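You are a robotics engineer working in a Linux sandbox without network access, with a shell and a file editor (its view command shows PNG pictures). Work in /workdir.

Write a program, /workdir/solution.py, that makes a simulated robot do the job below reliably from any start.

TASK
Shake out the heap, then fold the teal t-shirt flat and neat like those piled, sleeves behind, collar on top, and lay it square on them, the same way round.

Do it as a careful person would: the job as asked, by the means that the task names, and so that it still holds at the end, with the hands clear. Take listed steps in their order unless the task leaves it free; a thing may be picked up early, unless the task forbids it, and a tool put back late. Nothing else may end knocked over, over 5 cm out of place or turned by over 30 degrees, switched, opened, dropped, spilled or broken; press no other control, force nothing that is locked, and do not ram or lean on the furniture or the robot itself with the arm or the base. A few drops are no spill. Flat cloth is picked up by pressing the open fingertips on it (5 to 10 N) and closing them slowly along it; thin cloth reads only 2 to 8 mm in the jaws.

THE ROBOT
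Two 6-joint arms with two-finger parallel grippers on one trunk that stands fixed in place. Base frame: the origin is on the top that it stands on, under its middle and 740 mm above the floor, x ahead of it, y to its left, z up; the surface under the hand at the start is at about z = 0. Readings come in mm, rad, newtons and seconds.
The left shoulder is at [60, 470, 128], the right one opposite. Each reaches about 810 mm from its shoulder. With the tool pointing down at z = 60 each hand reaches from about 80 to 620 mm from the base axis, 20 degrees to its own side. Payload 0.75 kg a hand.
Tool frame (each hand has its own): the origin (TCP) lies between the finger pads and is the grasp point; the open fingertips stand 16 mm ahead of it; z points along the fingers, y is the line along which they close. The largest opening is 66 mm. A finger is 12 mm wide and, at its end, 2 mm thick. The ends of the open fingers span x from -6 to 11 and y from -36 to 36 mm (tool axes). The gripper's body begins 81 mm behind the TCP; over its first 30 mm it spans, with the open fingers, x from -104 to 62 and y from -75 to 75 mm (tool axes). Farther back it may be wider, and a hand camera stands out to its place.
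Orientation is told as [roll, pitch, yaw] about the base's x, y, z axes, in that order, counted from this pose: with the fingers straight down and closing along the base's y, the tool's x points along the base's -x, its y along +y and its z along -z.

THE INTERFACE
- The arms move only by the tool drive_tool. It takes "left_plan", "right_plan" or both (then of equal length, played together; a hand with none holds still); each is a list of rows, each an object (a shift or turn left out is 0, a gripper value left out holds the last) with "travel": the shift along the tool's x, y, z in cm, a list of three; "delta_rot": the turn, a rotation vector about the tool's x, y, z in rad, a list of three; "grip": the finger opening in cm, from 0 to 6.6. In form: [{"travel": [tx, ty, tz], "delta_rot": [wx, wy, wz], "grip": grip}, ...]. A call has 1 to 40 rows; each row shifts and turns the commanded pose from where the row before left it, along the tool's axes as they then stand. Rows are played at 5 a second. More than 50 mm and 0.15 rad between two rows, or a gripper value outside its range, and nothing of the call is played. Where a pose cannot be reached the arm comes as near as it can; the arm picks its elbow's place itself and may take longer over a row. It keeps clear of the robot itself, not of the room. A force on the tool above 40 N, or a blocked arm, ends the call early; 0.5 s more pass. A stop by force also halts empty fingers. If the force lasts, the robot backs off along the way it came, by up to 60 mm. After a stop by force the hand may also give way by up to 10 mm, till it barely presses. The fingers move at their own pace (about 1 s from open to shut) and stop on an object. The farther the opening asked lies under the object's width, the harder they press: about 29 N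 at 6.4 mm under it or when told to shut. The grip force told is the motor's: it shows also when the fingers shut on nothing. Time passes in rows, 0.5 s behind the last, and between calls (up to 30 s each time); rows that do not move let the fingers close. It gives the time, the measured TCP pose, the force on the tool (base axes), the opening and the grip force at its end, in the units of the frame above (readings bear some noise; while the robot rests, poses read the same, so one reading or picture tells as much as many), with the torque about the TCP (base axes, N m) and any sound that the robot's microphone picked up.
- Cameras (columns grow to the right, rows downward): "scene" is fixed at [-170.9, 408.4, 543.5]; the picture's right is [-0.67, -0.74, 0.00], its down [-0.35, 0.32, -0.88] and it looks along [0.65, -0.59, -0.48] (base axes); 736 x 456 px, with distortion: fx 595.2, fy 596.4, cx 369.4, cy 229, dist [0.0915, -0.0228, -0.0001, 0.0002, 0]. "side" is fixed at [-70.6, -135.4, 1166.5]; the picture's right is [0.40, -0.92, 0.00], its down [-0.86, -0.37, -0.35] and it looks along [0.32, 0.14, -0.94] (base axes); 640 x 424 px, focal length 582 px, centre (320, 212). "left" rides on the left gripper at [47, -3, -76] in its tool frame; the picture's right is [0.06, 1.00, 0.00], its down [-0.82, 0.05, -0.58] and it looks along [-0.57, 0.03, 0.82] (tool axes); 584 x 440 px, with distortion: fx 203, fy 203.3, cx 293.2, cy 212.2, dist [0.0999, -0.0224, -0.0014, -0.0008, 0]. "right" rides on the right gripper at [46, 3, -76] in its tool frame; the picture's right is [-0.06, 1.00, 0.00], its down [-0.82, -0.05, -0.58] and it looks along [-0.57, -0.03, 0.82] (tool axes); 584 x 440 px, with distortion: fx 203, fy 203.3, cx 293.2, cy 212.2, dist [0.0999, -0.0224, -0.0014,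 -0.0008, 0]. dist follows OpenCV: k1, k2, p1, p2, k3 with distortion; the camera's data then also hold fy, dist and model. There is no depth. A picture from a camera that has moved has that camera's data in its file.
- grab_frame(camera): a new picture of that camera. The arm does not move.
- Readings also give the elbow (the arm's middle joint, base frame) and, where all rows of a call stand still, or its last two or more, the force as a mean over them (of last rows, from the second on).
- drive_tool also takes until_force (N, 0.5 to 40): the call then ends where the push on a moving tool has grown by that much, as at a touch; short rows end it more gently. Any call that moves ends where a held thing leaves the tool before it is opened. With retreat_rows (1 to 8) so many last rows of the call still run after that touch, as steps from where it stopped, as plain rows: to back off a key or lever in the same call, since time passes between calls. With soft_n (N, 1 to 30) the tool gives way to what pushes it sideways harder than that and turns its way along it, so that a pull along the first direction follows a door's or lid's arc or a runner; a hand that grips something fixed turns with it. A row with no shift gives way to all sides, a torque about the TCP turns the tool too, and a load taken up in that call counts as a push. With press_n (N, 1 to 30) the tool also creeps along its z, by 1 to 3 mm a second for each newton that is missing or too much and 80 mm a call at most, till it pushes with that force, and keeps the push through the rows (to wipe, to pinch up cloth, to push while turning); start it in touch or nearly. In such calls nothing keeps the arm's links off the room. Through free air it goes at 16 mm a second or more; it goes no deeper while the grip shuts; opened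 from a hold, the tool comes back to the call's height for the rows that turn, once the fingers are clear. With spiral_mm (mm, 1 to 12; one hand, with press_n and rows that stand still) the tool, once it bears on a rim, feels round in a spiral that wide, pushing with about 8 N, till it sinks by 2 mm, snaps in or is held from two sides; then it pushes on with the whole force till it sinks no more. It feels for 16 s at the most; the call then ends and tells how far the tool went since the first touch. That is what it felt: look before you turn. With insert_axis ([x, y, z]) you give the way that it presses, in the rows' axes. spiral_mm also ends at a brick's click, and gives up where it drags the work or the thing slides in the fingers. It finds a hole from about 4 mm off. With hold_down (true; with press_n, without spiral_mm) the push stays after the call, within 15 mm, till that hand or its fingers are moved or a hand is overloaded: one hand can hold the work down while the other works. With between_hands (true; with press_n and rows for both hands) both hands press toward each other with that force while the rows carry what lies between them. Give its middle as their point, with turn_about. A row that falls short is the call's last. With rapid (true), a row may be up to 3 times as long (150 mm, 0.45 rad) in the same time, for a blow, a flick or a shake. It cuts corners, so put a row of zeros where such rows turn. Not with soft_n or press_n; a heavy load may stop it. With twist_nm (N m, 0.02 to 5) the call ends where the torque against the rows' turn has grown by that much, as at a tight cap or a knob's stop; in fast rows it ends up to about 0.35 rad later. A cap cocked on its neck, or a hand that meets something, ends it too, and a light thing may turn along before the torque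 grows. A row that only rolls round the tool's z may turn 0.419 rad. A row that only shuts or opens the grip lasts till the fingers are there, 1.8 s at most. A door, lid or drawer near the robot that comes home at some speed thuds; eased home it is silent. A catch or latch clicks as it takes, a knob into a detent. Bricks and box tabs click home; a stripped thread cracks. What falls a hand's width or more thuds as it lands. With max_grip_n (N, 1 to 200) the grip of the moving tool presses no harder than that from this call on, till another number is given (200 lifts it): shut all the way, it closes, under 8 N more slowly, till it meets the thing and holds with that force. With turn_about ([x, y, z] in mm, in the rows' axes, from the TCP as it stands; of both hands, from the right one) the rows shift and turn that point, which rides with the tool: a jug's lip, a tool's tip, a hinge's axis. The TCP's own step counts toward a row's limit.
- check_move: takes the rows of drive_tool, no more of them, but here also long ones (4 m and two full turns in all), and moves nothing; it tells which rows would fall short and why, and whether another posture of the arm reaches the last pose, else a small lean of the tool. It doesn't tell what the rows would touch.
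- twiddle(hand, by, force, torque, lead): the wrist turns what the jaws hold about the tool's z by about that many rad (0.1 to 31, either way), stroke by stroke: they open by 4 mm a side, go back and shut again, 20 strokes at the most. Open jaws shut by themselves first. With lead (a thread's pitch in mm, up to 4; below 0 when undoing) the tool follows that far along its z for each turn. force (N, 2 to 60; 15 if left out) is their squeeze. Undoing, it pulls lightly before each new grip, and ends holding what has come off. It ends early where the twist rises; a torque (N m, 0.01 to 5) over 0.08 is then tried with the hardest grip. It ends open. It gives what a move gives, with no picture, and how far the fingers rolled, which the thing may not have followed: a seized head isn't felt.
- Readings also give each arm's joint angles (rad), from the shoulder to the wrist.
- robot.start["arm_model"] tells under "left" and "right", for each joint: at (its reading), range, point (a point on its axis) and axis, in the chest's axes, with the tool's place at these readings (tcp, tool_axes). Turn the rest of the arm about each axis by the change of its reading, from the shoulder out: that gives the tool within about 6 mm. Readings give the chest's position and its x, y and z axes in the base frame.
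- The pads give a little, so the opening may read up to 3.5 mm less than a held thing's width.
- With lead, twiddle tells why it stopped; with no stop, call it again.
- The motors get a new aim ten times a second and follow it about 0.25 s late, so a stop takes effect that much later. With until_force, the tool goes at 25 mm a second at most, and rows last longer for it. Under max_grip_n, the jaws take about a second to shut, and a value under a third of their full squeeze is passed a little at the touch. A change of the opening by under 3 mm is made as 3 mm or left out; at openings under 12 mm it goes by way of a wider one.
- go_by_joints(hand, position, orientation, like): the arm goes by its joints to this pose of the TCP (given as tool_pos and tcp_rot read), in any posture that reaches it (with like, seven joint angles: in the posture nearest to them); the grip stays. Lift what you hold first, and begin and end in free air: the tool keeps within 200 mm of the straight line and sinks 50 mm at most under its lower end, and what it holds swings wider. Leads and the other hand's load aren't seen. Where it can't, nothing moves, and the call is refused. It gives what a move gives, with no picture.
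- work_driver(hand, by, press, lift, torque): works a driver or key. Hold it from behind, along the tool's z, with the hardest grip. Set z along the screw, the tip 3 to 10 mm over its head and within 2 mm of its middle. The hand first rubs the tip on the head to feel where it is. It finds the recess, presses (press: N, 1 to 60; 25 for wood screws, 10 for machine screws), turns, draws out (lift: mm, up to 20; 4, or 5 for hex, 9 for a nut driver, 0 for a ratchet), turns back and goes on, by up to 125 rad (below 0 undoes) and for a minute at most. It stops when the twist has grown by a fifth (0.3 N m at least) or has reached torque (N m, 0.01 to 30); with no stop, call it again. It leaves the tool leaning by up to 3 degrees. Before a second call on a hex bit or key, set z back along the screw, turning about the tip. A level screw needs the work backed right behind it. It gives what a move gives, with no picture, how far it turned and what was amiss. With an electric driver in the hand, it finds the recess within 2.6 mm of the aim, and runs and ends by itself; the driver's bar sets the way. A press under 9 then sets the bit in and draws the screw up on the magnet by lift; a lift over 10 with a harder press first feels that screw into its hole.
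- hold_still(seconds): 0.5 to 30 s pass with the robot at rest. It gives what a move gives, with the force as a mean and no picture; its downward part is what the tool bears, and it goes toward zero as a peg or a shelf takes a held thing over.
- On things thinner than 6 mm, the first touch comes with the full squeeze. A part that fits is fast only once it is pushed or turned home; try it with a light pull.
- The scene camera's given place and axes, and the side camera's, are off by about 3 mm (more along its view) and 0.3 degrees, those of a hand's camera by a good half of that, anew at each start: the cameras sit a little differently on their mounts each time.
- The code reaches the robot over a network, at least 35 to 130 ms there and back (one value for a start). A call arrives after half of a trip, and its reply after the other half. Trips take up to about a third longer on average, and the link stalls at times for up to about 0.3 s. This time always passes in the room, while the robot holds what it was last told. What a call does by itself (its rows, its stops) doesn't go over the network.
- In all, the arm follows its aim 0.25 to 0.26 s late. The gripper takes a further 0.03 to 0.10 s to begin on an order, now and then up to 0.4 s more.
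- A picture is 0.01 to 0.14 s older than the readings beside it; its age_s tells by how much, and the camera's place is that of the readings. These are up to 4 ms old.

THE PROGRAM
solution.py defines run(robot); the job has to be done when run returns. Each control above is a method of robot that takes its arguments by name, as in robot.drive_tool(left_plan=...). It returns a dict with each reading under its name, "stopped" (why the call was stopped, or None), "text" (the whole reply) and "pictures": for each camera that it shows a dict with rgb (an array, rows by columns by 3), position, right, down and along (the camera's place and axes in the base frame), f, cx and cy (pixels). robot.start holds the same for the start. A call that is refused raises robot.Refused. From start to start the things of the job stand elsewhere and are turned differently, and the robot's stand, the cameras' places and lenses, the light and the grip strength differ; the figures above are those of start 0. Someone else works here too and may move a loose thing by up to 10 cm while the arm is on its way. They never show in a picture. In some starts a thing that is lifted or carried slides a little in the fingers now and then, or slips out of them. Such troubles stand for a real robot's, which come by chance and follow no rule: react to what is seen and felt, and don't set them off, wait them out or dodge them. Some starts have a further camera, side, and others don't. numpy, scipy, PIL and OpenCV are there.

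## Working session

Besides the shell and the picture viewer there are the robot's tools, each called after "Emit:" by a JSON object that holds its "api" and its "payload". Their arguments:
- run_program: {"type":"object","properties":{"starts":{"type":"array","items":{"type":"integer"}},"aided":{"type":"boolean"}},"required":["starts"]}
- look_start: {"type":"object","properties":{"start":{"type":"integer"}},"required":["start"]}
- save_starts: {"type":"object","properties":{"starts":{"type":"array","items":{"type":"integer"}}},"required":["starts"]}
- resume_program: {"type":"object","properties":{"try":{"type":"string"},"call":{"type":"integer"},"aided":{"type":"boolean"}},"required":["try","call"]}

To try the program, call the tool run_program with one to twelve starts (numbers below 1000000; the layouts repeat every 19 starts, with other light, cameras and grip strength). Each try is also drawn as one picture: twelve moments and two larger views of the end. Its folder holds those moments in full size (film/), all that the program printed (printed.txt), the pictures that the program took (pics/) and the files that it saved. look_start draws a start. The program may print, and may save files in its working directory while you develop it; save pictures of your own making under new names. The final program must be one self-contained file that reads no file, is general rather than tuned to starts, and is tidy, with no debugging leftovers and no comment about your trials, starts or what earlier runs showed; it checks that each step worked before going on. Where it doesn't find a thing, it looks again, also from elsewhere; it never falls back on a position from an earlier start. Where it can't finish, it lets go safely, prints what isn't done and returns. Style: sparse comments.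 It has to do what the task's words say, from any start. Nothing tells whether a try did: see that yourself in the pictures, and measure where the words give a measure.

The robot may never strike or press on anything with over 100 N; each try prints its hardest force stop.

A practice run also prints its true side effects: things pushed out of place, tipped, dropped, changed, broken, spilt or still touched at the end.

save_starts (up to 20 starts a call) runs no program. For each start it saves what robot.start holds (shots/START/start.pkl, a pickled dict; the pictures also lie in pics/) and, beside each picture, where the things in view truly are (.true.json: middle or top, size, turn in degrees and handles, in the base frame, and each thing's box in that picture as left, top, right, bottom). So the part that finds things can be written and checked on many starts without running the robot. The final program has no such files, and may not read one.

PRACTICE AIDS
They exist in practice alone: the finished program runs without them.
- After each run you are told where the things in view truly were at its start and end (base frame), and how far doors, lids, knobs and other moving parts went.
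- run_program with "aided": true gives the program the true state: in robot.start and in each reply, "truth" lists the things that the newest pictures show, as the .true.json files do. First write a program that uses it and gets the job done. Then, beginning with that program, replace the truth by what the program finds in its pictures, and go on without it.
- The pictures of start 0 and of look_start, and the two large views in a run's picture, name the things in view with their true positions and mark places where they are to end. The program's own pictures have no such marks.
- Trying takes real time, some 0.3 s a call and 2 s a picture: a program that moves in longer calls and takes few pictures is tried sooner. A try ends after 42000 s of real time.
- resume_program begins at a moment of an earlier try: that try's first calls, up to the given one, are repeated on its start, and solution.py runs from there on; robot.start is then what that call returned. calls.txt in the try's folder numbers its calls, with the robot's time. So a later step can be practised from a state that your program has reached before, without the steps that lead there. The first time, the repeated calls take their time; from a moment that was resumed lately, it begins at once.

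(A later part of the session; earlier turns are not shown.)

```bash
cd /workdir && sed -n 1,330p src/job.py
```

```text
LEANS = grid((-0.9, 0.9), (-0.9, 0.9), (13, 13))


class Grasp:
    """A wish to pinch the cloth at place, closing along a direction; spin is how the hand is to turn afterwards."""

    def __init__(self, place, closing, lean=UPRIGHT, opening=45.0, spin=0.0, leeway=0.6):
        self.place, self.closing, self.lean = place, closing, lean
        self.opening, self.spin, self.leeway = opening, spin, leeway


class Job:
    def __init__(self, robot):
        self.mover = Mover(robot)
        self.go = self.mover.go
        self.arms = self.left, self.right = self.mover.arms
        self.eyes = Eyes(self.mover)
        self.pile = self.sight = self.station = None
        self.twist, self.lays, self.released = {}, 0, []

    # Looking

    def survey(self):
        views = self.eyes.calibrate()
        views += self.find_pile(views)
        self.table = depth_inside(table_top(views))
        self.sight = Sight(views, 4.0, self.pile)
        self.plan_station()

    def arm_for(self, *points):
        """The arm that reaches all these points most easily."""
        return min(self.arms, key=lambda arm: max(self.effort(arm, point) for point in points))

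    def effort(self, arm, point):
        """Grows from zero where a point on the table is far, behind the mast or close to the arm's base."""
        distance = arm.distance(point)
        past_mast = abs(perp(heading(arm.azimuth(point))) @ arm.shoulder[:2])
        behind = max(95 - past_mast, 0) * (distance > arm.distance((0, 0)) - 10)
        return 0.05 * abs(distance - 400) + max(distance - 590, 0) + 4 * behind + 4 * max(185 - distance, 0)

    def find_pile(self, views, known=None):
        """Find the pile where it is known or among the flowers in views, else look round. Returns the further views."""
        taken = []
        for spot in [None, (450, 200), (450, -250), (-100, 280), (-100, -280), (350, 520), (350, -520)]:
            if spot:
                views = self.eyes.look(spot, [self.arm_for(spot)])
                taken += views
            guesses = [] if known is None or spot else [known]
            for guess in (place for view in views for place in flowers(view, 42.0)):
                if all(norm(guess - other) > 70 for other in guesses):
                    guesses.append(guess)
            for guess in sorted(guesses, key=lambda guess: fit_pile(views, at(guess, 42.0))[1])[:2]:
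                close = self.view_closely(guess)
                taken += close
                flower = locate_flower(close, at(guess, 42.0))
                if flower is not None:
                    pile, cost = fit_pile(close, flower)
                    if cost < 22 and 190 < pile.length < 260 and 150 < pile.width < 215:
                        self.pile = pile
                        return taken
        raise Setback("the pile is not found")

    def view_closely(self, centre):
        arm = self.arm_for(centre)
        other = self.right if arm is self.left else self.left
        if norm(other.tip[:2] - centre) < 400:
            self.rest([other])
        return [view for back, swing in ((130, 0.3), (20, -0.25))
                for view in self.eyes.look(centre, [arm], 290.0, back, swing)]

    def pile_moved(self, sight):
        plain = morph(self.pile.footprint(), cv2.MORPH_ERODE, 14) & ~near(self.pile.flower, 75)
        return area(sight.wood & plain) > 400

    def observe(self, centre=None, height=3.0):
        """Look at the shirt until all of its outline has been seen."""
        if centre is None:
            centre = self.sight.points.mean(0) if len(self.sight.points) else self.station.place((200, 0))
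        views = []
        for back, swing in ((200, 0.0), (260, 0.4), (170, -0.3)):
            views += self.eyes.look(centre, back=back, swing=swing)
            self.sight = Sight(views, height, self.pile)
            if self.pile_moved(self.sight):
                self.find_pile(views)
                self.plan_station()
                self.sight = Sight(views, height, self.pile)
            if len(self.sight.points):
                centre = self.sight.points.mean(0)
                rim = (self.sight.depth < -6) & (self.sight.depth > -16) & (self.table > 0) & self.open_top()
                if area(morph(rim & ~self.sight.seen, cv2.MORPH_OPEN, 2)) < 150:
                    break
        if not len(self.sight.points):
            raise Setback("the shirt is not seen")
        return self.sight

    def open_top(self):
        """The map without the pile and the robot's feet."""
        taken = self.pile.footprint() | near((0, 0), 54)
        for arm in self.arms:
            x, y = arm.shoulder[:2]
            taken |= near((x, y), 105) | (abs(MAP_X - x + 140) < 110) & (abs(MAP_Y - y) < 55)
        return ~taken

    def plan_station(self):
        """Choose where the shirt is to be spread: clear of all things, and within reach for every fold."""
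        room = np.minimum(depth_inside(self.open_top()), depth_inside(~self.pile.footprint()) - 8)
        body = np.r_[SHIRT_OUTLINE, grid((50, 370), (-110, 110), (7, 5)), grid((-12, 20), (-172, 172), (2, 2))]

        def frame(x):
            return Frame(x[:2], x[2] / 300)

        def lying(x):
            points = frame(x).place(body)
            edge, top, free = sample(self.table, points), body[:, 0] > 365, sample(room, points).min()
            overhang = max(10 - edge[top].min(), 0)
            return (3 * max(6 - free, 0) + 0.2 * max(30 - free, 0) + max(20 - edge[~top].min(), 0)
                    + 0.3 * overhang + 0.7 * max(overhang - 55, 0))

        def cost(x):
            return lying(x) + self.awkwardness(frame(x))

        guesses = [(x, y, 300 * angle) for angle in np.arange(-0.9, 0.91, 0.15)
                   for x, y in sorted(grid((20, 160), (-150, 150), (8, 13)), key=lambda p: lying((*p, 300 * angle)))[:16]]
        first = np.array(min(guesses, key=cost))
        best = minimize(cost, first, method="Nelder-Mead",
                        options=dict(initial_simplex=first + 15 * np.eye(4, 3), maxfev=120, xatol=1, fatol=0.2))
        self.station = frame(best.x)

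    def awkwardness(self, frame):
        """How hard it is for the arms to lay and fold a shirt that lies in frame."""
        cost = 0.0
        for (s, half, z), inward, forward, toe in (((-6, 160, 20), 0.42, 0.42, 0.7), ((4, 75, 3), 0.5, 0, 0)):
            poses = {}
            for arm in self.arms:
                tip = at(frame.place((s, half * arm.side)), z)
                lean = forward * frame.along - arm.side * inward * frame.across
                poses[arm] = tip, arm.axes_for(tip, frame.angle - arm.side * (np.pi / 2 + toe), lean)
                cost += 0.3 * max(arm.distance(tip) - 540, 0) + 0.3 * max(240 - arm.distance(tip), 0)
            cost += 2 * max(18 - self.mover.clearance(poses), 0)
        for arm in self.arms:
            cost += 0.4 * max(arm.distance(frame.place((424, 143 * arm.side))) - arm.reach(460) + 10, 0)
            cost += 0.1 * max(arm.distance(frame.place((360, 70 * arm.side))) - 600, 0)
            sleeve = frame.place([(330, 230 * arm.side), (330, -40 * arm.side)])
            cost += 0.1 * min(max(self.effort(a, point) for point in sleeve) for a in self.arms)
        return cost

    # Handling

    def rest(self, arms):
        self.go({arm: [dict(tip=at(arm.tip, max(arm.tip[2], 140)))] for arm in arms})
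        self.mover.travel({arm: dict(tip=arm.home, yaw=0.0, lean=UPRIGHT) for arm in arms})

    def floor_at(self, place):
        inside = abs(self.pile.coords(place)) < (self.pile.length / 2 + 10, self.pile.width / 2 + 10)
        return self.pile.height if inside.all() else 0.0

    def room_for(self, arm, tip, axes, opening, others):
        """The least gap from a hand at that pose to the robot, the table and the pile."""
        body = arm.balls(tip, axes)[1:]
        fingers = np.c_[tip + np.outer((1, -1), axes[:, 1]) * opening / 2, (2, 2)]
        return min(self.mover.clearance({arm: (tip, axes), **others}), gap(fingers, arm.fixed), (body[1:, 2] - body[1:, 3]).min(),
                   self.pile.gap(body if tip[2] > 20 else np.r_[body, fingers]) - 3)

    def unease(self, arm, tip, yaw, lean):
        """Above zero where a pose strains the arm or brings it close to the robot, the table or the pile."""
        axes = arm.axes_for(tip, yaw, lean)
        body, wrist = arm.balls(tip, axes), arm.elbow_and_wrist(tip, axes)[1]
        room = min(gap(body, arm.fixed), (body[2:, 2] - body[2:, 3]).min(), self.pile.gap(body[2:]))
        return max(14 - room, 0) + 100 * max(arm.strain(tip, axes), 0) + 0.3 * max(120 - arm.distance(wrist), 0)

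    def eased(self, paths):
        """The paths with each hand leaning as near to what is asked as its arm easily can."""
        result = {}
        for arm, path in paths.items():
            state, last, result[arm] = dict(tip=arm.tip, yaw=arm.yaw, lean=arm.lean), UPRIGHT, []
            for step in path:
                state.update({key: step[key] for key in state if key in step})
                costs = np.linalg.norm(LEANS, axis=1) + 0.7 * np.linalg.norm(LEANS - last, axis=1)
                least = np.inf
                for k in np.argsort(costs):
                    if costs[k] >= least:
                        break
                    cost = costs[k] + 0.1 * self.unease(arm, state["tip"], state["yaw"], state["lean"] + LEANS[k])
                    if cost < least:
                        least, last = cost, LEANS[k]
                result[arm].append(dict(step, lean=state["lean"] + last))
        return result

    def carry(self, paths, **options):
        """Move the hands that hold cloth, and check that they still do."""
        self.go(self.eased(paths), **options)
        self.check_hold(paths)

    def plan_grasps(self, grasps):
        """For each grasp the yaw and lean that keep the hand clear and its fingertips level; and the cost of all."""
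        poses, plans, total = {}, {}, 0.0
        for arm, grasp in grasps.items():
            tip, middle = at(grasp.place, self.floor_at(grasp.place)), arm.azimuth(grasp.place) - grasp.spin / 2
            options = []
            for swerve, tilt in grid((-grasp.leeway, grasp.leeway), (-0.5, 0.5), (7, 5)):
                for offset in wrap(bearing(grasp.closing) + swerve - middle + np.array([np.pi, -np.pi]) / 2):
                    if abs(offset) + abs(grasp.spin) / 2 > 2.8:
                        continue
                    yaw = middle + offset
                    lean = grasp.lean + tilt * heading(yaw)
                    axes = arm.axes_for(tip, yaw, lean)
                    room = self.room_for(arm, tip, axes, grasp.opening, poses)
                    cost = (25 * abs(swerve) + 30 * abs(tilt) + 6 * abs(offset) + 100 * abs(axes[2, 1])
                            + 3 * max(14 - room, 0) + 200 * (room < 2) + 500 * max(arm.strain(tip, axes), 0))
                    options.append((cost, dict(yaw=yaw, lean=lean, grip=grasp.opening), axes))
            if not options:
                return None, np.inf
            cost, plans[arm], axes = min(options, key=lambda option: option[0])
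            poses[arm], total = (tip, axes), total + cost
        return plans, total

    def pinch(self, grasps):
        """Press the open fingers on the cloth and shut them, a little farther in if they stay empty."""
        plans, cost = self.plan_grasps(grasps)
        if cost > 200:
            raise Setback("no room for a hand")
        goals = {arm: dict(tip=arm.home, yaw=0.0, lean=UPRIGHT) for arm in self.arms}
        goals.update({arm: dict(plans[arm], tip=at(grasp.place, self.floor_at(grasp.place) + 135))
                      for arm, grasp in grasps.items()})
        self.mover.travel(goals)
        bared = Sight(self.eyes.glance(list(grasps)), 4.0).wood & (self.sight.depth > 14)
        if area(bared) > 3500 or any(area(bared & near(grasp.place, 60)) > 700 for grasp in grasps.values()):
            raise Setback("the shirt has been moved")
        for attempt in range(3):
            empty = [arm for arm in grasps if not arm.holds()]
            if not empty:
                return
            if attempt:
                self.go({arm: [dict(plans[arm], tip=at(arm.tip, self.floor_at(arm.tip[:2]) + 60))] for arm in empty})
            self.press_and_shut({arm: self.sight.inward(grasps[arm].place, 7 * attempt) for arm in empty}, 9 + 2 * attempt)
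        self.check_hold(grasps)

    def press_and_shut(self, spots, force):
        self.go({arm: [dict(tip=at(spot, self.floor_at(spot) + 40), speed=170)] for arm, spot in spots.items()})
        self.mover.settle(spots, (-5, 9))
        touch, sink, give = {}, {}, {}
        for arm, spot in spots.items():
            if norm(arm.true_tip()[:2] - spot) > 30:
                raise Setback("a hand does not get to its place")
            axes = arm.axes_for(at(spot, 0), arm.yaw, arm.lean)
            sink[arm] = arm.grip / 2 * abs(axes[2, 1])
            # The arm gives way the more, the farther it reaches.
            give[arm] = np.clip(3 * (arm.distance(spot) / 400)**2, 1.3, 6)
            touch[arm] = at(spot, self.floor_at(spot) + 6 - 2 * give[arm] + 6 * abs(axes[2, 0]) + sink[arm])
        self.go({arm: [dict(tip=touch[arm], speed=80)] for arm in spots})
        for _ in range(8):
            light = [arm for arm in spots if arm.force[2] < force]
            if not light:
                break
            self.go({arm: [dict(tip=arm.tip - [0, 0, give[arm] * (0.6 if arm.force[2] > force - 2 else 1)])] for arm in light})
        down = [arm for arm in spots if arm.true_tip()[2] < self.floor_at(spots[arm]) + sink[arm] + 17]
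        if not down:
            return
        try:
            self.go({arm: [dict(grip=0, tip=arm.tip - [0, 0, sink[arm]], rows=5), dict(rows=2)] for arm in down})
        except Setback:
            self.go({arm: [dict(rows=3)] for arm in down})

    def check_hold(self, arms):
        if not all(arm.holds() for arm in arms):
            raise Setback("a hand has no cloth")

    def release(self, ways, sweep=25.0, rise=8.0):
        """Open a little and draw each hand off along its way, which flattens the edge that it held."""
        paths = {}
        for arm, way in ways.items():
            shift = way * next((d for d in np.arange(sweep, 0, -5) if norm(arm.tip[:2] + d * way) > 76), 0.0)
            paths[arm] = [dict(tip=arm.tip + at(shift, rise), speed=90), dict(tip=arm.tip + at(shift, 110))]
        try:
            self.go({arm: [dict(grip=28)] + path for arm, path in self.eased(paths).items()})
        except NoWay:
            self.go({arm: [dict(grip=28), dict(tip=arm.tip + [0, 0, 110])] for arm in ways})

    def spin_between(self, a, b, angle):
        """The turn that brings a line with a on its left and b on its right to lie across angle."""
        return wrap(angle - bearing(perp(b - a)))

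    def take_pair(self, grasps):
        """Pinch with both hands; returns the frame between them, whose left is the left hand."""
        a, b = (grasps[arm].place for arm in self.arms)
        bar = Frame((a + b) / 2, bearing(perp(b - a)))
        self.pinch(grasps)
        self.twist = {arm: round((arm.yaw - bar.angle - np.pi / 2) / np.pi) * np.pi + np.pi / 2 for arm in self.arms}
        return bar

    def abreast(self, frame, half, points, inward=0.5, forward=0.0, toe=0.0):
        """Paths for both hands, side by side across frame, through points of distance and height."""
        return {arm: [dict(tip=at(frame.place((s, arm.side * half)), z),
                           yaw=frame.angle + self.twist[arm] - arm.side * toe,
                           lean=forward * frame.along - arm.side * inward * frame.across) for s, z in points]
                for arm in self.arms}

    def swing_to(self, bar, half, goal, goal_half, heights):
        """Paths that turn and carry the line between the hands from bar to goal."""
        count = 1 + int(abs(goal.angle - bar.angle) / 0.4)
        paths = {arm: [] for arm in self.arms}
        for t in np.arange(1, count + 1) / count:
            frame = Frame(bar.origin + t * (goal.origin - bar.origin), bar.angle + t * (goal.angle - bar.angle))
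            for arm, (step,) in self.abreast(frame, half + t * (goal_half - half), [(0, np.interp(t, (0, 1), heights))]).items():
                paths[arm].append(dict(step, lean=arm.lean + t * (step["lean"] - arm.lean)))
        return paths

    def within_reach(self, frame, far, half, height):
        """The greatest distance along frame, up to far, at which both hands can be held at that height."""
        while far > 100 and any(arm.distance(frame.place((far, half * arm.side))) > arm.reach(height) for arm in self.arms):
            far -= 5
        return far

    def roomy(self, distance, half):
        """The station, turned straighter if a hand held high at that distance would be too near its shoulder."""
        frames = [Frame(self.station.origin, share * self.station.angle) for share in np.linspace(1, 0, 21)]
        return next((frame for frame in frames
                     if all(arm.distance(frame.place((distance, half * arm.side))) > 215 for arm in self.arms)), frames[-1])

    def shake_out(self, bar, halves, height):
        """Lift the held cloth to the station, stretch it and shake it. Returns the hands' frame and half distance."""
        held = norm(self.left.tip - self.right.tip) / 2
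        frame = self.roomy(270, halves[-1])
        middle = Frame(frame.place((220, 0)), frame.angle)
        lift = {arm: [dict(tip=at(arm.tip, 130))] for arm in self.arms}
        self.carry(chain(lift, self.swing_to(bar, held, middle, min(halves[0], max(held, 125)), (220, height))))
        for half in halves:
            self.carry(self.abreast(middle, half, [(0, height)]), speed=120)
```

```bash
cd /workdir && sed -n 330,640p src/job.py; cat src/dbg.py src/e13.py
```

```text
            self.carry(self.abreast(middle, half, [(0, height)]), speed=120)
            lack = half - norm(self.left.true_tip() - self.right.true_tip()) / 2
            if lack > 6:
                half -= lack + 3
                break
        shakes = [(55, height - 15), (-55, height - 15), (55, height - 15), (0, height)]
        self.carry(self.abreast(middle, half, shakes), speed=600, rapid=True)
        return middle, half

    def pair_cost(self, a, b):
        """How hard it is to pinch a with the left hand and b with the right."""
        crossing = abs(wrap(bearing(a - b) - np.pi / 2))
        return self.effort(self.left, a) + self.effort(self.right, b) + 400 * max(crossing - 1.75, 0) + 10 * crossing

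    def pinchable(self, point):
        return sample(self.table, point) > 5 and min(norm(point) - 85, *(arm.distance(point) - 150 for arm in self.arms)) > 0

    # Spreading

    def spread(self):
        """Take the cloth by its two farthest ends, shake it and lay its lower part out."""
        points = self.sight.points[(sample(self.table, self.sight.points) > 12)]
        ends = []
        for angle in np.arange(0, 2 * np.pi, np.pi / 18):
            end = extreme(points, heading(angle), 3)
            if self.pinchable(end) and all(norm(end - other) > 12 for other in ends):
                ends.append(end)
        opened = area(self.sight.cloth) > 45000

        def merit(pair):
            # Cloth that lies open is best taken by the ends of one edge, and not where it was just let go.
            a, b = pair
            share = np.mean((points - a) @ perp(b - a) > 0)
            again = sum(norm(end - place) < 70 for end in pair for place in self.released) > 1
            return norm(a - b) - 0.3 * self.pair_cost(a, b) - opened * 400 * min(share, 1 - share) - 300 * again

        pairs = [(a, b) for a in ends for b in ends if norm(a - b) > 130 and self.pair_cost(a, b) < 260]
        pairs.sort(key=merit, reverse=True)
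        for a, b in pairs[:10]:
            line, spin = unit(a - b), self.spin_between(a, b, self.station.angle)
            grasps = {arm: Grasp(end - arm.side * 8 * line, perp(line), -arm.side * 0.3 * line, spin=spin)
                      for arm, end in zip(self.arms, (a, b))}
            if self.plan_grasps(grasps)[1] < 150:
                break
        else:
            return self.pull_out()
        middle, half = self.shake_out(self.take_pair(grasps), (150, 175, 190, 203, 214), 440)
        half = min(half, 200 if abs(self.station.angle) < 0.35 else 180)
        frame = self.roomy(300, half)
        far = self.within_reach(frame, 370, half, 410)
        self.carry(self.abreast(frame, half, [((far + 220) / 2, 435), (far, 405)]), speed=130)
        self.go({arm: [dict(rows=5)] for arm in self.arms})
        self.carry(self.abreast(frame, half, [(far - 120, 320), (65, 100), (65, 70)]), speed=220)
        self.released = [arm.tip[:2] for arm in self.arms]
        self.go({arm: [dict(grip=45), dict(tip=arm.tip + [0, 0, 90])] for arm in self.arms})

    def pull_out(self):
        """With one hand, draw the cloth by an end to where both hands reach it."""
        points = self.sight.points[::7]
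        points = points[(sample(self.sight.depth, points) < 14) & [self.pinchable(point) for point in points]]
        if not len(points):
            raise Setback("the shirt is out of reach")
        middle = self.sight.points.mean(0)
        end = max(points, key=lambda p: norm(p - middle) - 2 * self.effort(self.arm_for(p), p))
        arm = self.arm_for(end)
        self.pinch({arm: Grasp(end, perp(end - middle), leeway=1.5)})
        self.lay_from(arm)

    def lay_from(self, arm):
        """Lay the cloth that hangs from one hand in a line across the station."""
        line = [at(self.station.place((170, v * arm.side)), z) for v, z in ((-130, 470), (-110, 370), (20, 190), (130, 65))]
        self.go({arm: [dict(tip=at(arm.tip, max(arm.tip[2], 250)))]})
        self.go({arm: arm.route(line[0], yaw=arm.azimuth(line[0]), lean=UPRIGHT) + [dict(tip=tip) for tip in line[1:]]})
        self.go({arm: [dict(grip=45), dict(tip=arm.tip + [0, 0, 90])]})

    def find_hem(self):
        """Grasps on the hem's two corners if it shows, else None."""
        frame, misfit = min(hems(self.sight), key=lambda hem: hem[1])
        if misfit > 7.5:
            return None
        a, b = self.hem_corners(frame)
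        swap = self.pair_cost(b.place, a.place) < self.pair_cost(a.place, b.place)
        return dict(zip(self.arms, (b, a) if swap else (a, b)))

    def hem_corners(self, frame):
        """Grasps on the left and the right corner of the hem in frame."""
        coords = frame.coords(self.sight.points[sample(self.table, self.sight.points) > 4])
        grasps = []
        for side in (1, -1):
            way = unit((1, -side))
            close = coords[np.linalg.norm(coords - (0, 154 * side), axis=1) < 70]
            if not len(close):
                raise Setback("a corner of the hem is not seen")
            grasps.append(Grasp(frame.place(extreme(close, -way, 3) + 6 * way), frame.place(way) - frame.origin, leeway=0.8))
        return grasps

    def hang(self, hem, angle):
        """Take the hem as near to its corners as there is room, and shake the shirt, ready to be laid across angle."""
        a, b = (hem[arm].place for arm in self.arms)
        half = 146.0
        for arm, grasp in hem.items():
            grasp.spin = self.spin_between(a, b, (self.station.angle + angle) / 2)
            for _ in range(6):
                if self.plan_grasps({arm: grasp})[1] < 100:
                    break
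                grasp.place, half = grasp.place + 10 * arm.side * unit(b - a), half - 5
        return self.shake_out(self.take_pair(hem), (half,), 485)

    def lay_flat(self, hem):
        """Lay the shirt out at the station, from the collar to the hem."""
        frame = self.station
        middle, half = self.hang(hem, frame.angle)
        far = self.within_reach(frame, 424, half, 450)
        self.carry(chain(self.swing_to(middle, half, Frame(frame.place((far, 0)), frame.angle), half, (485, 450)),
                         self.abreast(frame, half, [(min(far, 400), 380), (min(far, 330), 290)]),
                         self.abreast(frame, half, [(184, 150)], 0.45, 0.3, 0.2),
                         self.abreast(frame, half, [(72, 60), (30, 24), (20, 15)], 0.42, 0.42, 0.7)), speed=220)
        self.release({arm: unit(arm.side * frame.across - frame.along) for arm in self.arms}, 22, 18)

    def turn_over(self, hem):
        """Set the hem down lengthwise and take it again with the hands exchanged."""
        room = np.minimum(depth_inside(~self.pile.footprint()), self.table)

        def cost(option):
            frame, way = option
            total = 0.5 * np.maximum(20 - sample(room, frame.place(grid((0, 260 * way), (-160, 160)))), 0).mean()
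            for arm in self.arms:
                first, last, again = frame.place([(200 * way, 146 * arm.side), (0, 146 * arm.side), (0, -146 * arm.side)])
                total += (max(arm.distance(first) - arm.reach(450) + 15, 0) + 2 * max(45 - sample(room, last), 0)
                          + max(arm.distance(last) - 680, 0) + 0.5 * self.effort(arm, again))
            return total

        frame, way = min(((Frame((x, y), angle), way) for x in (255, 270, 285, 300) for y in range(-160, 161, 20)
                          for angle in (np.pi / 2, -np.pi / 2) for way in (1, -1)), key=cost)
        middle, half = self.hang(hem, frame.angle)
        self.carry(chain(self.swing_to(middle, half, Frame(frame.place((200 * way, 0)), frame.angle), half, (485, 450)),
                         self.abreast(frame, half, [(way * s, z) for s, z in ((200, 260), (110, 110), (45, 35), (18, 15))], 0.2)),
                   speed=200)
        self.release({arm: -way * frame.along for arm in self.arms}, 22, 18)
        self.observe(frame.place((80 * way, 0)))
        corners = self.hem_corners(Frame(frame.origin, bearing(way * frame.along)))
        self.lay_flat(dict(zip(self.arms, corners[::-way])))

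    def shirt_frame(self):
        """Where the shirt lies if it is spread flat, else None."""
        middle = self.sight.points.mean(0)
        guesses = [Frame(middle - 215 * heading(angle), angle) for angle in self.station.angle + np.array([-0.3, 0, 0.3])]
        frame, _ = fit_outline(self.sight.depth, BODY_OUTLINE[BODY_OUTLINE[:, 0] < 240], guesses)
        body = self.on_table(frame, BODY_OUTLINE)
        missing = -sample(self.sight.depth, frame.place(body)) > np.where(body[:, 0] < 240, 16, 32)
        sleeves = sample(self.sight.depth, frame.place([(s, side * v) for s, v in ((280, 174), (320, 178), (360, 160)) for side in (1, -1)]))
        flat = missing.sum() < 2 and sleeves.min() > -3
        return frame if flat and norm(frame.origin - self.station.origin) < 50 else None

    def on_table(self, frame, coords):
        return coords[sample(self.table, frame.place(coords)) > 8]

    # Folding

    def fold_over(self, start, end, arc, drop, sweep):
        """Pinch the cloth's edge at start and lay it over on end."""
        arm, way = self.arm_for(start, end), unit(end - start)
        self.pinch({arm: Grasp(start, way, spin=wrap(arm.azimuth(start) - arm.azimuth(end)), leeway=1.2)})
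        self.carry({arm: [dict(tip=at(start + (end - start) * (1 - np.cos(np.pi * t)) / 2,
                                      4 + drop * t + arc * np.sin(np.pi * t * 0.9999)**0.8), lean=-0.5 * t * way)
                          for t in np.arange(1, 7) / 6]}, speed=160)
        self.release({arm: sweep})

    def fold_side(self, frame, side):
        """Fold a side on to the back: first by its sleeve, then by whatever still sticks out."""
        half = self.pile.width / 2
        for _ in range(6):
            coords = frame.coords(self.sight.points) * (1, side)
            sleeve, out = borders(coords, 306, 324)[1], coords[coords[:, 1] > half + 24]
            if len(out) < 15:
                return
            if sleeve > half + 55:
                start = np.array([315, sleeve - 8])
                while start[1] > 150 and not self.pinchable(frame.place(start * (1, side))):
                    start[1] -= 4
                end, arc = np.array([315, 2 * half + 22 - start[1]]), 95
            elif out[:, 0].min() < 110:
                start = extreme(out, (-0.6, 1)) + (5, -7)
                end = np.array([10, 2 * half - 138])
                arc = 0.4 * (start[1] - end[1])
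            else:
                start = extreme(out, (0, 1)) - (0, 6)
                end = np.array([start[0], min(2 * half + 10 - start[1], start[1] - 50)])
                arc = 0.4 * (start[1] - end[1])
            try:
                self.fold_over(frame.place(start * (1, side)), frame.place(end * (1, side)), arc, 13, -side * frame.across)
            except Setback as setback:
                print(setback)
                self.recover()
            self.observe(frame.place((220, 0)), 5.0)
        raise Setback("a side is not folded")

    def fold_sides(self, frame):
        """Fold both sides with their sleeves on to the back; returns the frame of the strip."""
        self.fold_side(frame, 1)
        right, left = borders(frame.coords(self.sight.points), 60, 230)
        frame = Frame(frame.place((0, (right + BODY_HALF + left - self.pile.width / 2) / 2)), frame.angle)
        self.fold_side(frame, -1)
        coords = frame.coords(self.sight.points)
        low, high = (frame.place((s, borders(coords, s - 50, s + 50).mean())) for s in (80, 330))
        strip = Frame(low, bearing(high - low))
        hem = borders(strip.coords(self.sight.points)[:, ::-1], -70, 70)[0]
        return Frame(strip.place((hem, 0)), strip.angle)

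    def fold_half(self, strip):
        """Fold the hem up to the collar; returns the packet's frame, from the middle of its fold to the collar."""
        coords = strip.coords(self.sight.points)
        edges = borders(coords, 15, 50)
        grips = {arm: edges[int(arm.side > 0)] - 24 * arm.side for arm in self.arms}
        spots = {arm: strip.place((borders(coords[:, ::-1], v - 9, v + 9)[0] + 4, v)) for arm, v in grips.items()}
        self.take_pair({arm: Grasp(spot, strip.along, -0.5 * arm.side * strip.across, leeway=0.3)
                        for arm, spot in spots.items()})
        half = min((grips[self.left] - grips[self.right]) / 2, 68)
        collar = SHIRT_LENGTH - 20
        while collar > 300 and (sample(self.table, strip.place((collar, 0))) < 25 or
                                any(arm.distance(strip.place((collar - 48, half * arm.side))) > 650 for arm in self.arms)):
            collar -= 5
        top = collar - 242
        self.carry(self.abreast(strip, half, [(10 + 0.2 * top, 75), (0.6 * top, 140), (top, 165)]), speed=170)
        coords = strip.coords(Sight(self.eyes.glance(self.arms), 4.0, self.pile).points)
        coords = coords[(abs(coords[:, 1]) < 130) & (coords[:, 0] > collar - 120)]
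        if len(coords) > 500 and abs(coords[:, 0].max() - collar) < 45:
            collar = np.mean([extreme(coords[coords[:, 1] * side > 20], (1, 0))[0] + 2 for side in (1, -1)])
            strip = Frame(strip.place((0, np.clip(borders(coords, collar - 85, collar - 35).mean(), -20, 20))), strip.angle)
        end = collar - (2 * (self.pile.length + 4) - 428) - 20
        self.carry(chain(self.abreast(strip, half, [(end - 115, 155), (end - 50, 100)], 0.5, -0.15),
                         self.abreast(strip, half, [(end - 12, 50), (end, 28)], 0.5, -0.3)), speed=170)
        self.release({arm: strip.along for arm in self.arms})
        coords = strip.coords(self.observe(strip.place((collar - 110, 0)), 12.0).points)
        fold = borders(coords[:, ::-1], -50, 50)[0]
        low, high = (strip.place((fold + s, borders(coords, fold + s - 25, fold + s + 25).mean())) for s in (40, 150))
        angle = (bearing(high - low) + strip.angle) / 2
        return Frame(low - 40 * heading(angle), angle)

    def stack(self, packet):
        """Lift the packet by its fold and lay it face up on the pile."""
        pile = self.pile
        end = pile.length / 2 - 18
        spot = packet.place((4, 0))
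        arm = self.arm_for(spot, pile.place((end, 0)), pile.place((-end, 0)))
        drift = arm.azimuth(pile.place((end, 0))) - arm.azimuth(spot)
        spin = drift + wrap(pile.angle - packet.angle - drift)
        self.pinch({arm: Grasp(spot, packet.along, spin=spin - drift, leeway=0.0)})
        self.carry({arm: [dict(tip=at(packet.place((s, 0)), z)) for s, z in self.lift]}, speed=150)
        path = [dict(tip=at(pile.place((end + s, 0)), pile.height + z), lean=-k * pile.along) for s, z, k in self.descent]
        self.carry({arm: arm.route(path[0]["tip"], yaw=arm.yaw + spin, lean=UPRIGHT) + [dict(rows=3)]}, speed=150)
        self.carry({arm: path[1:]}, speed=120)
        self.release({arm: pile.along}, 30)

    lift = [(25, 80), (80, 160), (130, 300)]
    descent = [(-250, 260, 0), (-250, 185, 0), (-200, 175, 0), (-130, 140, 0.1), (-70, 90, 0.3), (-25, 40, 0.6), (0, 16, 0.6)]

    def recover(self):
        """After a setback, put down what is still held and get the hands up."""
        holding = [arm for arm in self.arms if arm.holds() and arm.tip[2] > 120]
        free = [arm for arm in self.arms if arm not in holding]
        if free:
            self.go({arm: [dict(grip=40), dict(tip=at(arm.tip, max(arm.tip[2], 140)))] for arm in free})
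        if len(holding) == 1:
            self.rest(free)
            self.lay_from(holding[0])
        elif holding:
            self.go({arm: [dict(tip=at(arm.tip, 70)), dict(grip=45), dict(tip=at(arm.tip, 160))] for arm in holding})

    def advance(self):
        """Look at the shirt and do what comes next. True once it lies folded on the pile."""
        self.observe()
        frame, hem = self.shirt_frame(), self.find_hem()
        face_up = area(self.sight.white & self.sight.cloth) > 1000
        if frame and not face_up:
            self.lays = 0
            packet = self.fold_half(self.fold_sides(frame))
            self.find_pile(self.sight.views, self.pile.flower)
            self.stack(packet)
            self.view_closely(self.pile.origin)
            return True
        self.lays += 1
        if hem and face_up and area(self.sight.cloth) > 100000 and self.station.coords(hem[self.left].place)[0] < 120:
            self.lays = 1
            self.turn_over(hem)
        elif hem and self.lays < 3:
            self.lay_flat(hem)
        else:
            self.lays = 0
            self.spread()
        return False


def chain(*paths):
    return {arm: [step for path in paths for step in path[arm]] for arm in paths[0]}


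def run(robot):
    job = Job(robot)
    job.survey()
    for _ in range(ROUNDS):
        try:
            if job.advance():
                break
        except Setback as setback:
            print(setback)
            job.recover()
    job.rest(job.arms)


ROUNDS = 8


import time, pickle, traceback, functools
T0=time.time();N=[0]
np.set_printoptions(precision=1,suppress=True,linewidth=250)
def log(*a):
    with open('log.txt','a') as f: print(*a,file=f)
def _fmt(x):
    if isinstance(x,Pile): return f'Pile({x.origin},{np.degrees(x.angle):.1f},{x.length:.0f}x{x.width:.0f}x{x.height:.0f},fl {x.flower})'
    if isinstance(x,Frame): return f'Frame({x.origin},{np.degrees(x.angle):.1f})'
    if isinstance(x,Grasp): return f'G({x.place},{np.degrees(bearing(x.closing)):.0f},sp {x.spin:.1f})'
    if isinstance(x,Arm): return x.name
    if isinstance(x,dict): return '{'+', '.join(f'{_fmt(k)}:{_fmt(v)}' for k,v in x.items())+'}'
    if isinstance(x,(list,tuple)): return '['+', '.join(_fmt(v) for v in x[:4])+']' if not(len(x) and isinstance(x[0],View)) else f'{len(x)} views'
    if isinstance(x,float): return f'{x:.2f}'
    return str(x) if not isinstance(x,Sight) else f'Sight({area(x.cloth):.0f},white {area(x.white&x.cloth):.0f})'
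def _pack(views): return [dict(v.__dict__,rgb=cv2.imencode('.jpg',v.rgb[...,::-1],[1,97,cv2.IMWRITE_JPEG_SAMPLING_FACTOR,cv2.IMWRITE_JPEG_SAMPLING_FACTOR_444])[1]) for v in views]
def dump(tag,views,job,**k):
    N[0]+=1;log('  dump',N[0],tag,'calls',CALLS[0])
    pickle.dump(dict(views=_pack(views),pile=job.pile and job.pile.__dict__,station=job.station and job.station.__dict__,**k),open(f'{N[0]:02d}_{tag}.pkl','wb'))
def save_state(job):
    pickle.dump(dict(arms=[(a.errors,a.mount) for a in job.arms],atlas=[x.astype(np.float16) for x in job.eyes.atlas],table=job.table>0,pile=job.pile.__dict__,station=job.station.__dict__),open('state.pkl','wb'))
def _wrap(cls,name,after=None):
    f=getattr(cls,name)
    @functools.wraps(f)
    def g(self,*a,**k):
        log(f'> {name} call {CALLS[0]}',_fmt(a)[:230]) if name not in('plan_grasps','find_hem','shirt_frame') else 0
        try: r=f(self,*a,**k)
        except Setback as e:
            if not getattr(e,'said',0): log('  SETBACK',name,e);e.said=1
            raise
        if r is not None: log(f'< {name}',_fmt(r)[:230])
        if after: after(self,r)
        return r
    setattr(cls,name,g)
def _surveyed(j,r):
    log('pile',_fmt(j.pile),'station',_fmt(j.station),*[(np.degrees(a.errors[:6]),a.errors[6:]) for a in j.arms]);dump('survey',j.sight.views,j,height=4.);save_state(j)
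_wrap(Job,'survey',_surveyed)
_wrap(Job,'observe',lambda j,r:dump('look',r.views,j,height=r.height))
_wrap(Job,'view_closely',lambda j,r:dump('close',r,j,height=30.))
for _n in 'find_pile hem_corners spread pull_out lay_from find_hem lay_flat turn_over shirt_frame fold_over fold_side fold_sides fold_half stack recover pinch plan_grasps'.split(): _wrap(Job,_n)
_si=Sight.__init__
def _si2(self,views,height,pile=None): _si(self,views,height,pile);self.height=height
Sight.__init__=_si2
_reg=register
def register(*a,**k):
    r=_reg(*a,**k);REG.append(f'{len(r[1])}({norm(r[0][:3])*1000:.0f},{norm(r[0][3:]):.1f})' if r else '-');return r
REG=[];CALLS=[0]
class Spy:
    def __init__(s,r): s.r=r;s.start=r.start;s.Refused=r.Refused;s.job=None
    def grab_frame(s,**k): CALLS[0]+=1;return s.r.grab_frame(**k)
    def __getattr__(s,n): return getattr(s.r,n)
    def drive_tool(s,**k):
        CALLS[0]+=1;r=s.r.drive_tool(**k)
        odd=[l for l in r['text'].split('\n') if not l.startswith(('time','left_','right_','chest','left joints','right joints','stops so'))]
        if odd: log('  TEXT',CALLS[0],len(next(iter(k.values()))),'rows',*odd)
        return r
_go=Mover.go
def _go2(self,paths,*a,**k):
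    if REG: log('  reg',*REG);REG.clear()
    try: return _go(self,paths,*a,**k)
    finally:
        r=self.reply
        log(f"  go {CALLS[0]} t{r['time']:.0f} real {time.time()-T0:.0f} {(r['stopped'] or '')[:90]}",*[f"| {a.name[0]} {a.tip.round()} e {(a.true_tip()-a.tip).round()} F {a.force.round()} o {a.opening}" for a in paths])
Mover.go=_go2
def print(*a,file=None,_p=print):
    if file: _p(*a,file=file)
    else: _p(*a);log('PRINT',*a)
_run=run
def run(robot):
    import os;log('cwd',os.getcwd())
    try: (globals().get('experiment') or _run)(Spy(robot))
    except Exception: log(traceback.format_exc());raise

_vc=Job.view_closely
_st=Job.stack
def _stack(self,packet):
    _st(self,packet)
    c=self.pile.origin;a=self.arm_for(c)
    dump('final',[v for back,swing in ((130,.3),(20,-.25),(40,.3),(130,-.25)) for v in self.eyes.look(c,[a],250.,back,swing)],self,height=50.)
Job.stack=_stack


def resumed(robot,run):
    s0=pickle.load(open('/workdir/shots/0/start.pkl','rb'));st=pickle.load(open(f'/workdir/runs/{run}/state.pkl','rb'))
    r=robot.hold_still(seconds=0.5)
    robot.start=dict(s0,**{k:v for k,v in r.items() if k!='pictures'})
    j=Job(robot)
    for a,(e,m) in zip(j.arms,st['arms']):
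        a.errors,a.mount=e,m;a.adopt(a.true_tip(),a.reading[1])
    j.eyes.atlas=tuple(x.astype(np.float32) for x in st['atlas']);j.table=depth_inside(st['table'])
    j.pile=object.__new__(Pile);j.pile.__dict__.update(st['pile']);j.station=Frame(st['station']['origin'],st['station']['angle'])
    return j
def peek(j,tag,cams):
    N[0]+=1
    for c in cams: cv2.imwrite(f'p{N[0]:02d}_{tag}_{c}.jpg',j.mover.robot.grab_frame(camera=c)['pictures'][c]['rgb'][...,::-1])
def watch(j,arm,place,target,lean=.5):
    d=np.asarray(target,float)-np.asarray(place[:2],float)
    j.mover.travel({arm:dict(tip=np.array(place,float),yaw=arm.azimuth(place)+wrap(bearing(d)-arm.azimuth(place)),lean=unit(d)*lean,grip=OPEN)})
def final(j):
    c=j.pile.origin;a=j.arm_for(c)
    dump('final',[v for back,swing in ((130,.3),(20,-.25)) for v in j.eyes.look(c,[a],250.,back,swing)],j,height=50.)

def experiment(robot):
    j=resumed(robot,'021_start10');L,R=j.arms;packet=Frame((291.4,-14.3),np.radians(-1.4));pile=j.pile
    j.observe(packet.place((110,0)),12.)
    arm=L;spot=packet.place((DEPTH,0));end=pile.length/2-14-DEPTH/2
    drift = arm.azimuth(pile.place((end, 0))) - arm.azimuth(spot)
    spin = drift + wrap(pile.angle - packet.angle - drift)
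    j.pinch({arm: Grasp(spot, packet.along, opening=OPENING, spin=spin - drift, leeway=0.0)})
    watch(j,R,(210,-200,150),(400,0));peek(j,'pinched',['right'])
    for s,z in [(25, 70), (50,130),(80, 180), (130, 290)]:
        j.carry({arm:[dict(tip=at(packet.place((s,0)),z))]},speed=150);peek(j,f'z{z}',['right'])
    path = [dict(tip=at(pile.place((end + s, 0)), pile.height + z), lean=-k * pile.along) for s, z, k in j.descent]
    j.carry({arm: arm.route(path[0]["tip"], yaw=arm.yaw + spin, lean=UPRIGHT) + [dict(rows=3)]}, speed=150)
    watch(j,R,(300,0,150),(280,330));peek(j,'over',['right'])
    j.carry({arm: path[1:4]}, speed=120);peek(j,'half',['right'])
    j.carry({arm: path[4:]}, speed=120);peek(j,'down',['right'])
    j.release({arm: pile.along}, 30);peek(j,'off',['right'])
    final(j)
DEPTH,OPENING=20,66.
```

```bash
cd /workdir && cat ed.py seq.py fv.py pv.py pk.py raw.py fake.py fake2.py st.py; ls runs | tail -30; ls runs/021_start10
```

```text
class Ed:
    def __init__(s,p): s.p='/workdir/src/'+p+'.py';s.s=open(s.p).read()
    def rep(s,a,b,n=1):
        assert a in s.s,a
        s.s=s.s.replace(a,b,n);s.save()
    def between(s,a,b,new):
        i=s.s.index(a);j=s.s.index(b,i);s.s=s.s[:i]+new+s.s[j:];s.save()
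    def save(s): open(s.p,'w').write(s.s)
"""one row per try: all looks, small.  seq.py RUN zoom starts..."""
from dv import *
from multiprocessing import Pool
run,z=sys.argv[1],float(sys.argv[2]);N=int(os.environ.get('N',9));F=int(os.environ.get('F',1));fit=int(os.environ.get('FIT',290))
def one(f):
    return draw(f,z,fit=fit) if f else np.zeros((4,4,3),np.uint8)
fs=[]
for s in sys.argv[3:]:
    g=sorted(glob.glob(f'runs/{run}_start{s}/*_look.pkl'));g=g[F:F+N] if F>=0 else g[-N:];fs+=g+[None]*(N-len(g))
sheet(Pool(2).map(one,fs),N)
"""fold sequence in the shirt's frame.  fv.py zoom cols run..."""
from dv import *
import re
from multiprocessing import Pool
z=float(sys.argv[1]);cols=int(sys.argv[2])
def nums(t): return [float(x) for x in re.findall(r'-?\d+\.?\d*',t)]
def one(a):
    f,fr,acts=a;d=load(f);m=mosaic([v for v in d['views'] if v.focal[0]<400],d['height'])
    sv=np.stack(np.meshgrid(np.arange(475,-45,-2/z),np.arange(245,-245,-2/z),indexing='ij'),-1)
    im=cv2.remap(m,S.cells(fr.place(sv)).astype(np.float32),None,cv2.INTER_CUBIC)
    px=lambda c:(int((245-c[1])*z/2),int((475-c[0])*z/2))
    for v in (95,-95): cv2.line(im,px((0,v)),px((434,v)),(255,255,0),1)
    for s in (0,434): cv2.line(im,px((s,95)),px((s,-95)),(255,255,0),1)
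    for p,q in acts: cv2.arrowedLine(im,px(fr.coords(p)),px(fr.coords(q)),(255,0,0),1,tipLength=.06)
    cv2.putText(im,f[5:-9],(4,14),0,.45,(255,255,255),1);return im
jobs=[]
for r in sys.argv[3:]:
    last=None;fr=None
    for l in open(f'runs/{r}/log.txt'):
        if l.startswith('  dump') and ' look ' in l:
            last=[f'runs/{r}/{int(l.split()[1]):02d}_look.pkl',fr,[]]
            if fr: jobs.append(last)
        if l.startswith('> fold_sides'):
            n=nums(l.split('Frame')[1]);fr=S.Frame(n[:2],np.radians(n[2]));last[1]=fr
            if not jobs or jobs[-1] is not last: jobs.append(last)
        if l.startswith('> fold_over'): n=np.array(nums(l.split('[[')[1]));last[2].append((n[:2],n[2:4]))
        if l.startswith(('> spread','> lay_flat','> stack')): fr=None
def two(i): return one(jobs[i])
sheet(Pool(2).map(two,range(len(jobs))),cols)
"""packet on table and on pile. pv.py zoom run..."""
from dv import *
from multiprocessing import Pool
z=float(sys.argv[1])
def inframe(m,fr,box,z):
    sv=np.stack(np.meshgrid(np.arange(box[1],box[0],-2/z),np.arange(box[2],-box[2],-2/z),indexing='ij'),-1)
    return cv2.remap(m,S.cells(fr.place(sv)).astype(np.float32),None,cv2.INTER_CUBIC),lambda c:(int((box[2]-c[1])*z/2),int((box[1]-c[0])*z/2))
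def one(r):
    looks=sorted(glob.glob(f'runs/{r}/*_look.pkl'));fin=sorted(glob.glob(f'runs/{r}/*_final.pkl'))
    lines=open(f'runs/{r}/log.txt').read().split('\n');ims=[]
    import re
    for i,l in enumerate(lines):
        if l.startswith('< fold_half'):
            n=[float(x) for x in re.findall(r'-?\d+\.?\d*',l.split('Frame')[1])];fr=S.Frame(n[:2],np.radians(n[2]))
            ds=[int(x.split()[1]) for x in lines[:i] if x.startswith('  dump') and ' look ' in x][-2:]
            ims=[]
            for k,box in zip(ds,((-220,300,130),(-70,290,180))):
                d=load(f'runs/{r}/{k:02d}_look.pkl');zz=z*360/(box[1]-box[0]);im,px=inframe(mosaic([v for v in d['views'] if v.focal[0]<400],d['height']),fr,box,zz)
                cv2.rectangle(im,px((0,94)),px((222,-94)),(255,255,0),1);ims.append(im)
    if fin:
        d=load(fin[-1]);p=d['pile'];fr=S.Frame(p.origin,p.angle+np.pi)
        vs=[v for v in d['views'] if v.focal[0]<400]
        for v in (vs[0],vs[1],[v for v in d['views'] if v.focal[0]>400][-1]):
            im,px=inframe(v.plan(55,2.5),fr,(-180,180,180),z);cv2.rectangle(im,px((p.length/2,p.width/2)),px((-p.length/2,-p.width/2)),(255,0,0),1)
            cv2.circle(im,px(fr.coords(p.flower)),4,(255,0,0),-1);ims.append(im)
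    if not ims: return None
    h=min(i.shape[0] for i in ims);im=np.ascontiguousarray(np.hstack([i[:h] for i in ims]));cv2.putText(im,r,(4,14),0,.5,(255,255,255),1);return im
rs=[os.path.basename(f) for a in sys.argv[2:] for f in sorted(glob.glob('runs/'+a))]
sheet([i for i in Pool(2).map(one,rs) if i is not None],int(os.environ.get('COLS',1)))
"""peeks and final of runs. pk.py zoom run..."""
from dv import *
z=float(sys.argv[1]);ims=[];cols=int(os.environ.get('COLS',6))
def inframe(m,fr,box,z):
    sv=np.stack(np.meshgrid(np.arange(box[1],box[0],-2/z),np.arange(box[2],-box[2],-2/z),indexing='ij'),-1)
    return cv2.remap(m,S.cells(fr.place(sv)).astype(np.float32),None,cv2.INTER_CUBIC),lambda c:(int((box[2]-c[1])*z/2),int((box[1]-c[0])*z/2))
for r in [f for a in sys.argv[2:] for f in sorted(glob.glob('runs/'+a+'*'))]:
    for f in sorted(glob.glob(r+'/p[0-9]*.jpg')):
        im=cv2.imread(f)[...,::-1];h,w=im.shape[:2];im=im[:int(h*.8),w//2-int(h*.45):w//2+int(h*.45)] if 'left' in f or 'right' in f else im
        im=cv2.resize(im,None,fx=z*396/im.shape[1],fy=z*396/im.shape[1],interpolation=cv2.INTER_AREA);cv2.putText(im,r[5:8]+os.path.basename(f)[3:-4],(4,14),0,.45,(255,255,0),1);ims.append(im)
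    for f in sorted(glob.glob(r+'/*_final.pkl')):
        d=load(f);p=d['pile'];fr=S.Frame(p.origin,p.angle+np.pi)
        for v in [v for v in d['views'] if v.focal[0]<400][:2]:
            im,px=inframe(v.plan(55,2.5),fr,(-160,160,180),z*2.2);cv2.rectangle(im,px((p.length/2,p.width/2)),px((-p.length/2,-p.width/2)),(255,0,0),1)
            cv2.circle(im,px(fr.coords(p.flower)),4,(255,0,0),-1);ims.append(im)
    while len(ims)%cols: ims.append(ims[0]*0)
sheet(ims,cols)
from dv import *
ims=[]
for f in [f for a in sys.argv[2:] for f in sorted(glob.glob('runs/'+a+'*.pkl'))]:
    for v in load(f)['views']:
        if v.focal[0]<400: ims.append(cv2.resize(v.rgb[40:360,110:470][::-1,::-1],None,fx=float(sys.argv[1]),fy=float(sys.argv[1]),interpolation=cv2.INTER_CUBIC))
sheet(ims,int(os.environ.get('COLS',4)))
"""dry run of single steps on dumped states with an ideal robot"""
from dv import *
import traceback
class Fake:
    def __init__(s,start): s.start=start;s.job=None
    def drive_tool(s,**k):
        r=dict(s.start,stopped=None,text='')
        for a in s.job.arms:
            tip,ax=a.command
            r[a.name+'_tool_pos']=tip-S.TIP*ax[:,2];r[a.name+'_tcp_rot']=S.Rot.from_matrix(ax@S.FINGERS_DOWN).as_euler('xyz')
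            r[a.name+'_opening']=a.grip or 3.;r[a.name+'_wrist_force']=[0,0,12]
        return r
def job_from(f):
    r=Fake(pickle.load(open('/workdir/shots/0/start.pkl','rb')));j=r.job=S.Job(r)
    d=load(f);st=pickle.load(open(os.path.dirname(f)+'/state.pkl','rb'))
    j.pile=d['pile'];j.table=S.depth_inside(st['table']);j.station=d['station'];j.sight=S.Sight(d['views'],d['height'],j.pile)
    j.eyes.glance=lambda arms:d['views']
    return j
if __name__=='__main__':
    np.set_printoptions(precision=1,suppress=True)
    for f in [f for a in sys.argv[1:] for f in sorted(glob.glob('runs/'+a+'*.pkl'))]:
        j=job_from(f);j.plan_station();pg=j.plan_grasps;costs=[]
        def spy(g): r=pg(g);costs.append(round(r[1]) if r[0] else -1);return r
        j.plan_grasps=spy
        try:
            j.observe();hem=j.find_hem();fr=j.shirt_frame()
            what='flat' if fr else 'hem' if hem else 'spread'
            j.lay_flat(hem) if hem else j.spread()
            print(f[9:-4],what,'ok',costs)
        except S.Setback as e: print(f[9:-4],what,e,costs,[x.name for x in traceback.extract_tb(e.__traceback__)][1:4])
from fake import *
import time
np.set_printoptions(precision=1,suppress=True)
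for f in [f for a in sys.argv[1:] for f in sorted(glob.glob('runs/'+a+'*.pkl'))]:
    j=job_from(f);t=time.time();j.observe=lambda *a:j.sight;j.view_closely=lambda c:0
    try:
        hem=j.find_hem();fr=j.shirt_frame()
        what='flat' if fr else 'hem' if hem else 'spread'
        if hem and S.area(j.sight.cloth)>1e5 and S.area(j.sight.white)>1000: what='turn';j.turn_over(hem)
        elif fr:
            for side in (1,-1):
                j.fold_over(fr.place((315,side*200)),fr.place((315,side*10)),95,14,-side*fr.across)
                j.fold_over(fr.place((45,side*146)),fr.place((10,side*50)),40,12,-side*fr.across)
            j.sight.points=j.sight.points[abs(fr.coords(j.sight.points)[:,1])<95]
            j.fold_half(fr);j.stack(S.Frame(fr.place((170,0)),fr.angle))
        elif hem: j.lay_flat(hem)
        else: j.spread()
        print(f[9:-4],what,'ok','%.1fs'%(time.time()-t))
    except S.Setback as e: print(f[9:-4],what,e,[x.name+':'+str(x.lineno) for x in traceback.extract_tb(e.__traceback__)][0:4])
from dv import *
import time
start=pickle.load(open('shots/0/start.pkl','rb'))
class R: pass
r=R();r.start=start
T=pickle.load(open('tables.pkl','rb'));P=pickle.load(open('piles.pkl','rb'))
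np.set_printoptions(precision=0,suppress=True)
ims=[]
for k in range(19):
    j=S.Job(r);tm=S.hull(np.array(T[k]));j.table=S.depth_inside(tm);j.pile=S.Pile(P[k][0],P[k][1]-np.pi/2,222,187,36)
    t=time.time();j.plan_station();f=j.station
    o=f.place(S.SHIRT_OUTLINE)
    print(k,f.origin,'%.0f'%np.degrees(f.angle),'awk %.0f'%j.awkwardness(f),'edge %.0f'%S.sample(j.table,o).min(),'pile %.0f'%S.sample(S.depth_inside(~j.pile.footprint()),o).min(),
      'short',[round(a.distance(f.place((424,143*a.side)))-a.reach(445)) for a in j.arms],'half',[round(a.distance(f.place((360,70*a.side)))) for a in j.arms],'%.1fs'%(time.time()-t))
    c=Canvas(np.dstack([tm*90+j.open_top()*60]*3).astype(np.uint8),(-300,700,-600,600),0.55);c.line(o,(255,255,255));c.dot(j.pile.flower,(255,255,0));c.text(str(k));ims.append(c.im)
sheet(ims,5)
017_start6
017_start9
018_start0
018_start1
018_start10
018_start11
018_start13
018_start14
018_start15
018_start3
018_start4
018_start5
018_start6
018_start9
019_start4
020_start4
021_start0
021_start1
021_start10
021_start12
021_start13
021_start15
021_start16
021_start2
021_start3
021_start4
021_start5
021_start7
022_start10
023_start4
01_close.pkl
02_survey.pkl
03_look.pkl
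04_look.pkl
05_look.pkl
06_look.pkl
07_look.pkl
08_look.pkl
09_look.pkl
10_look.pkl
11_look.pkl
12_close.pkl
13_final.pkl
14_close.pkl
calls.txt
film
film.png
log.txt
pics
printed.txt
solution.py
state.pkl
```

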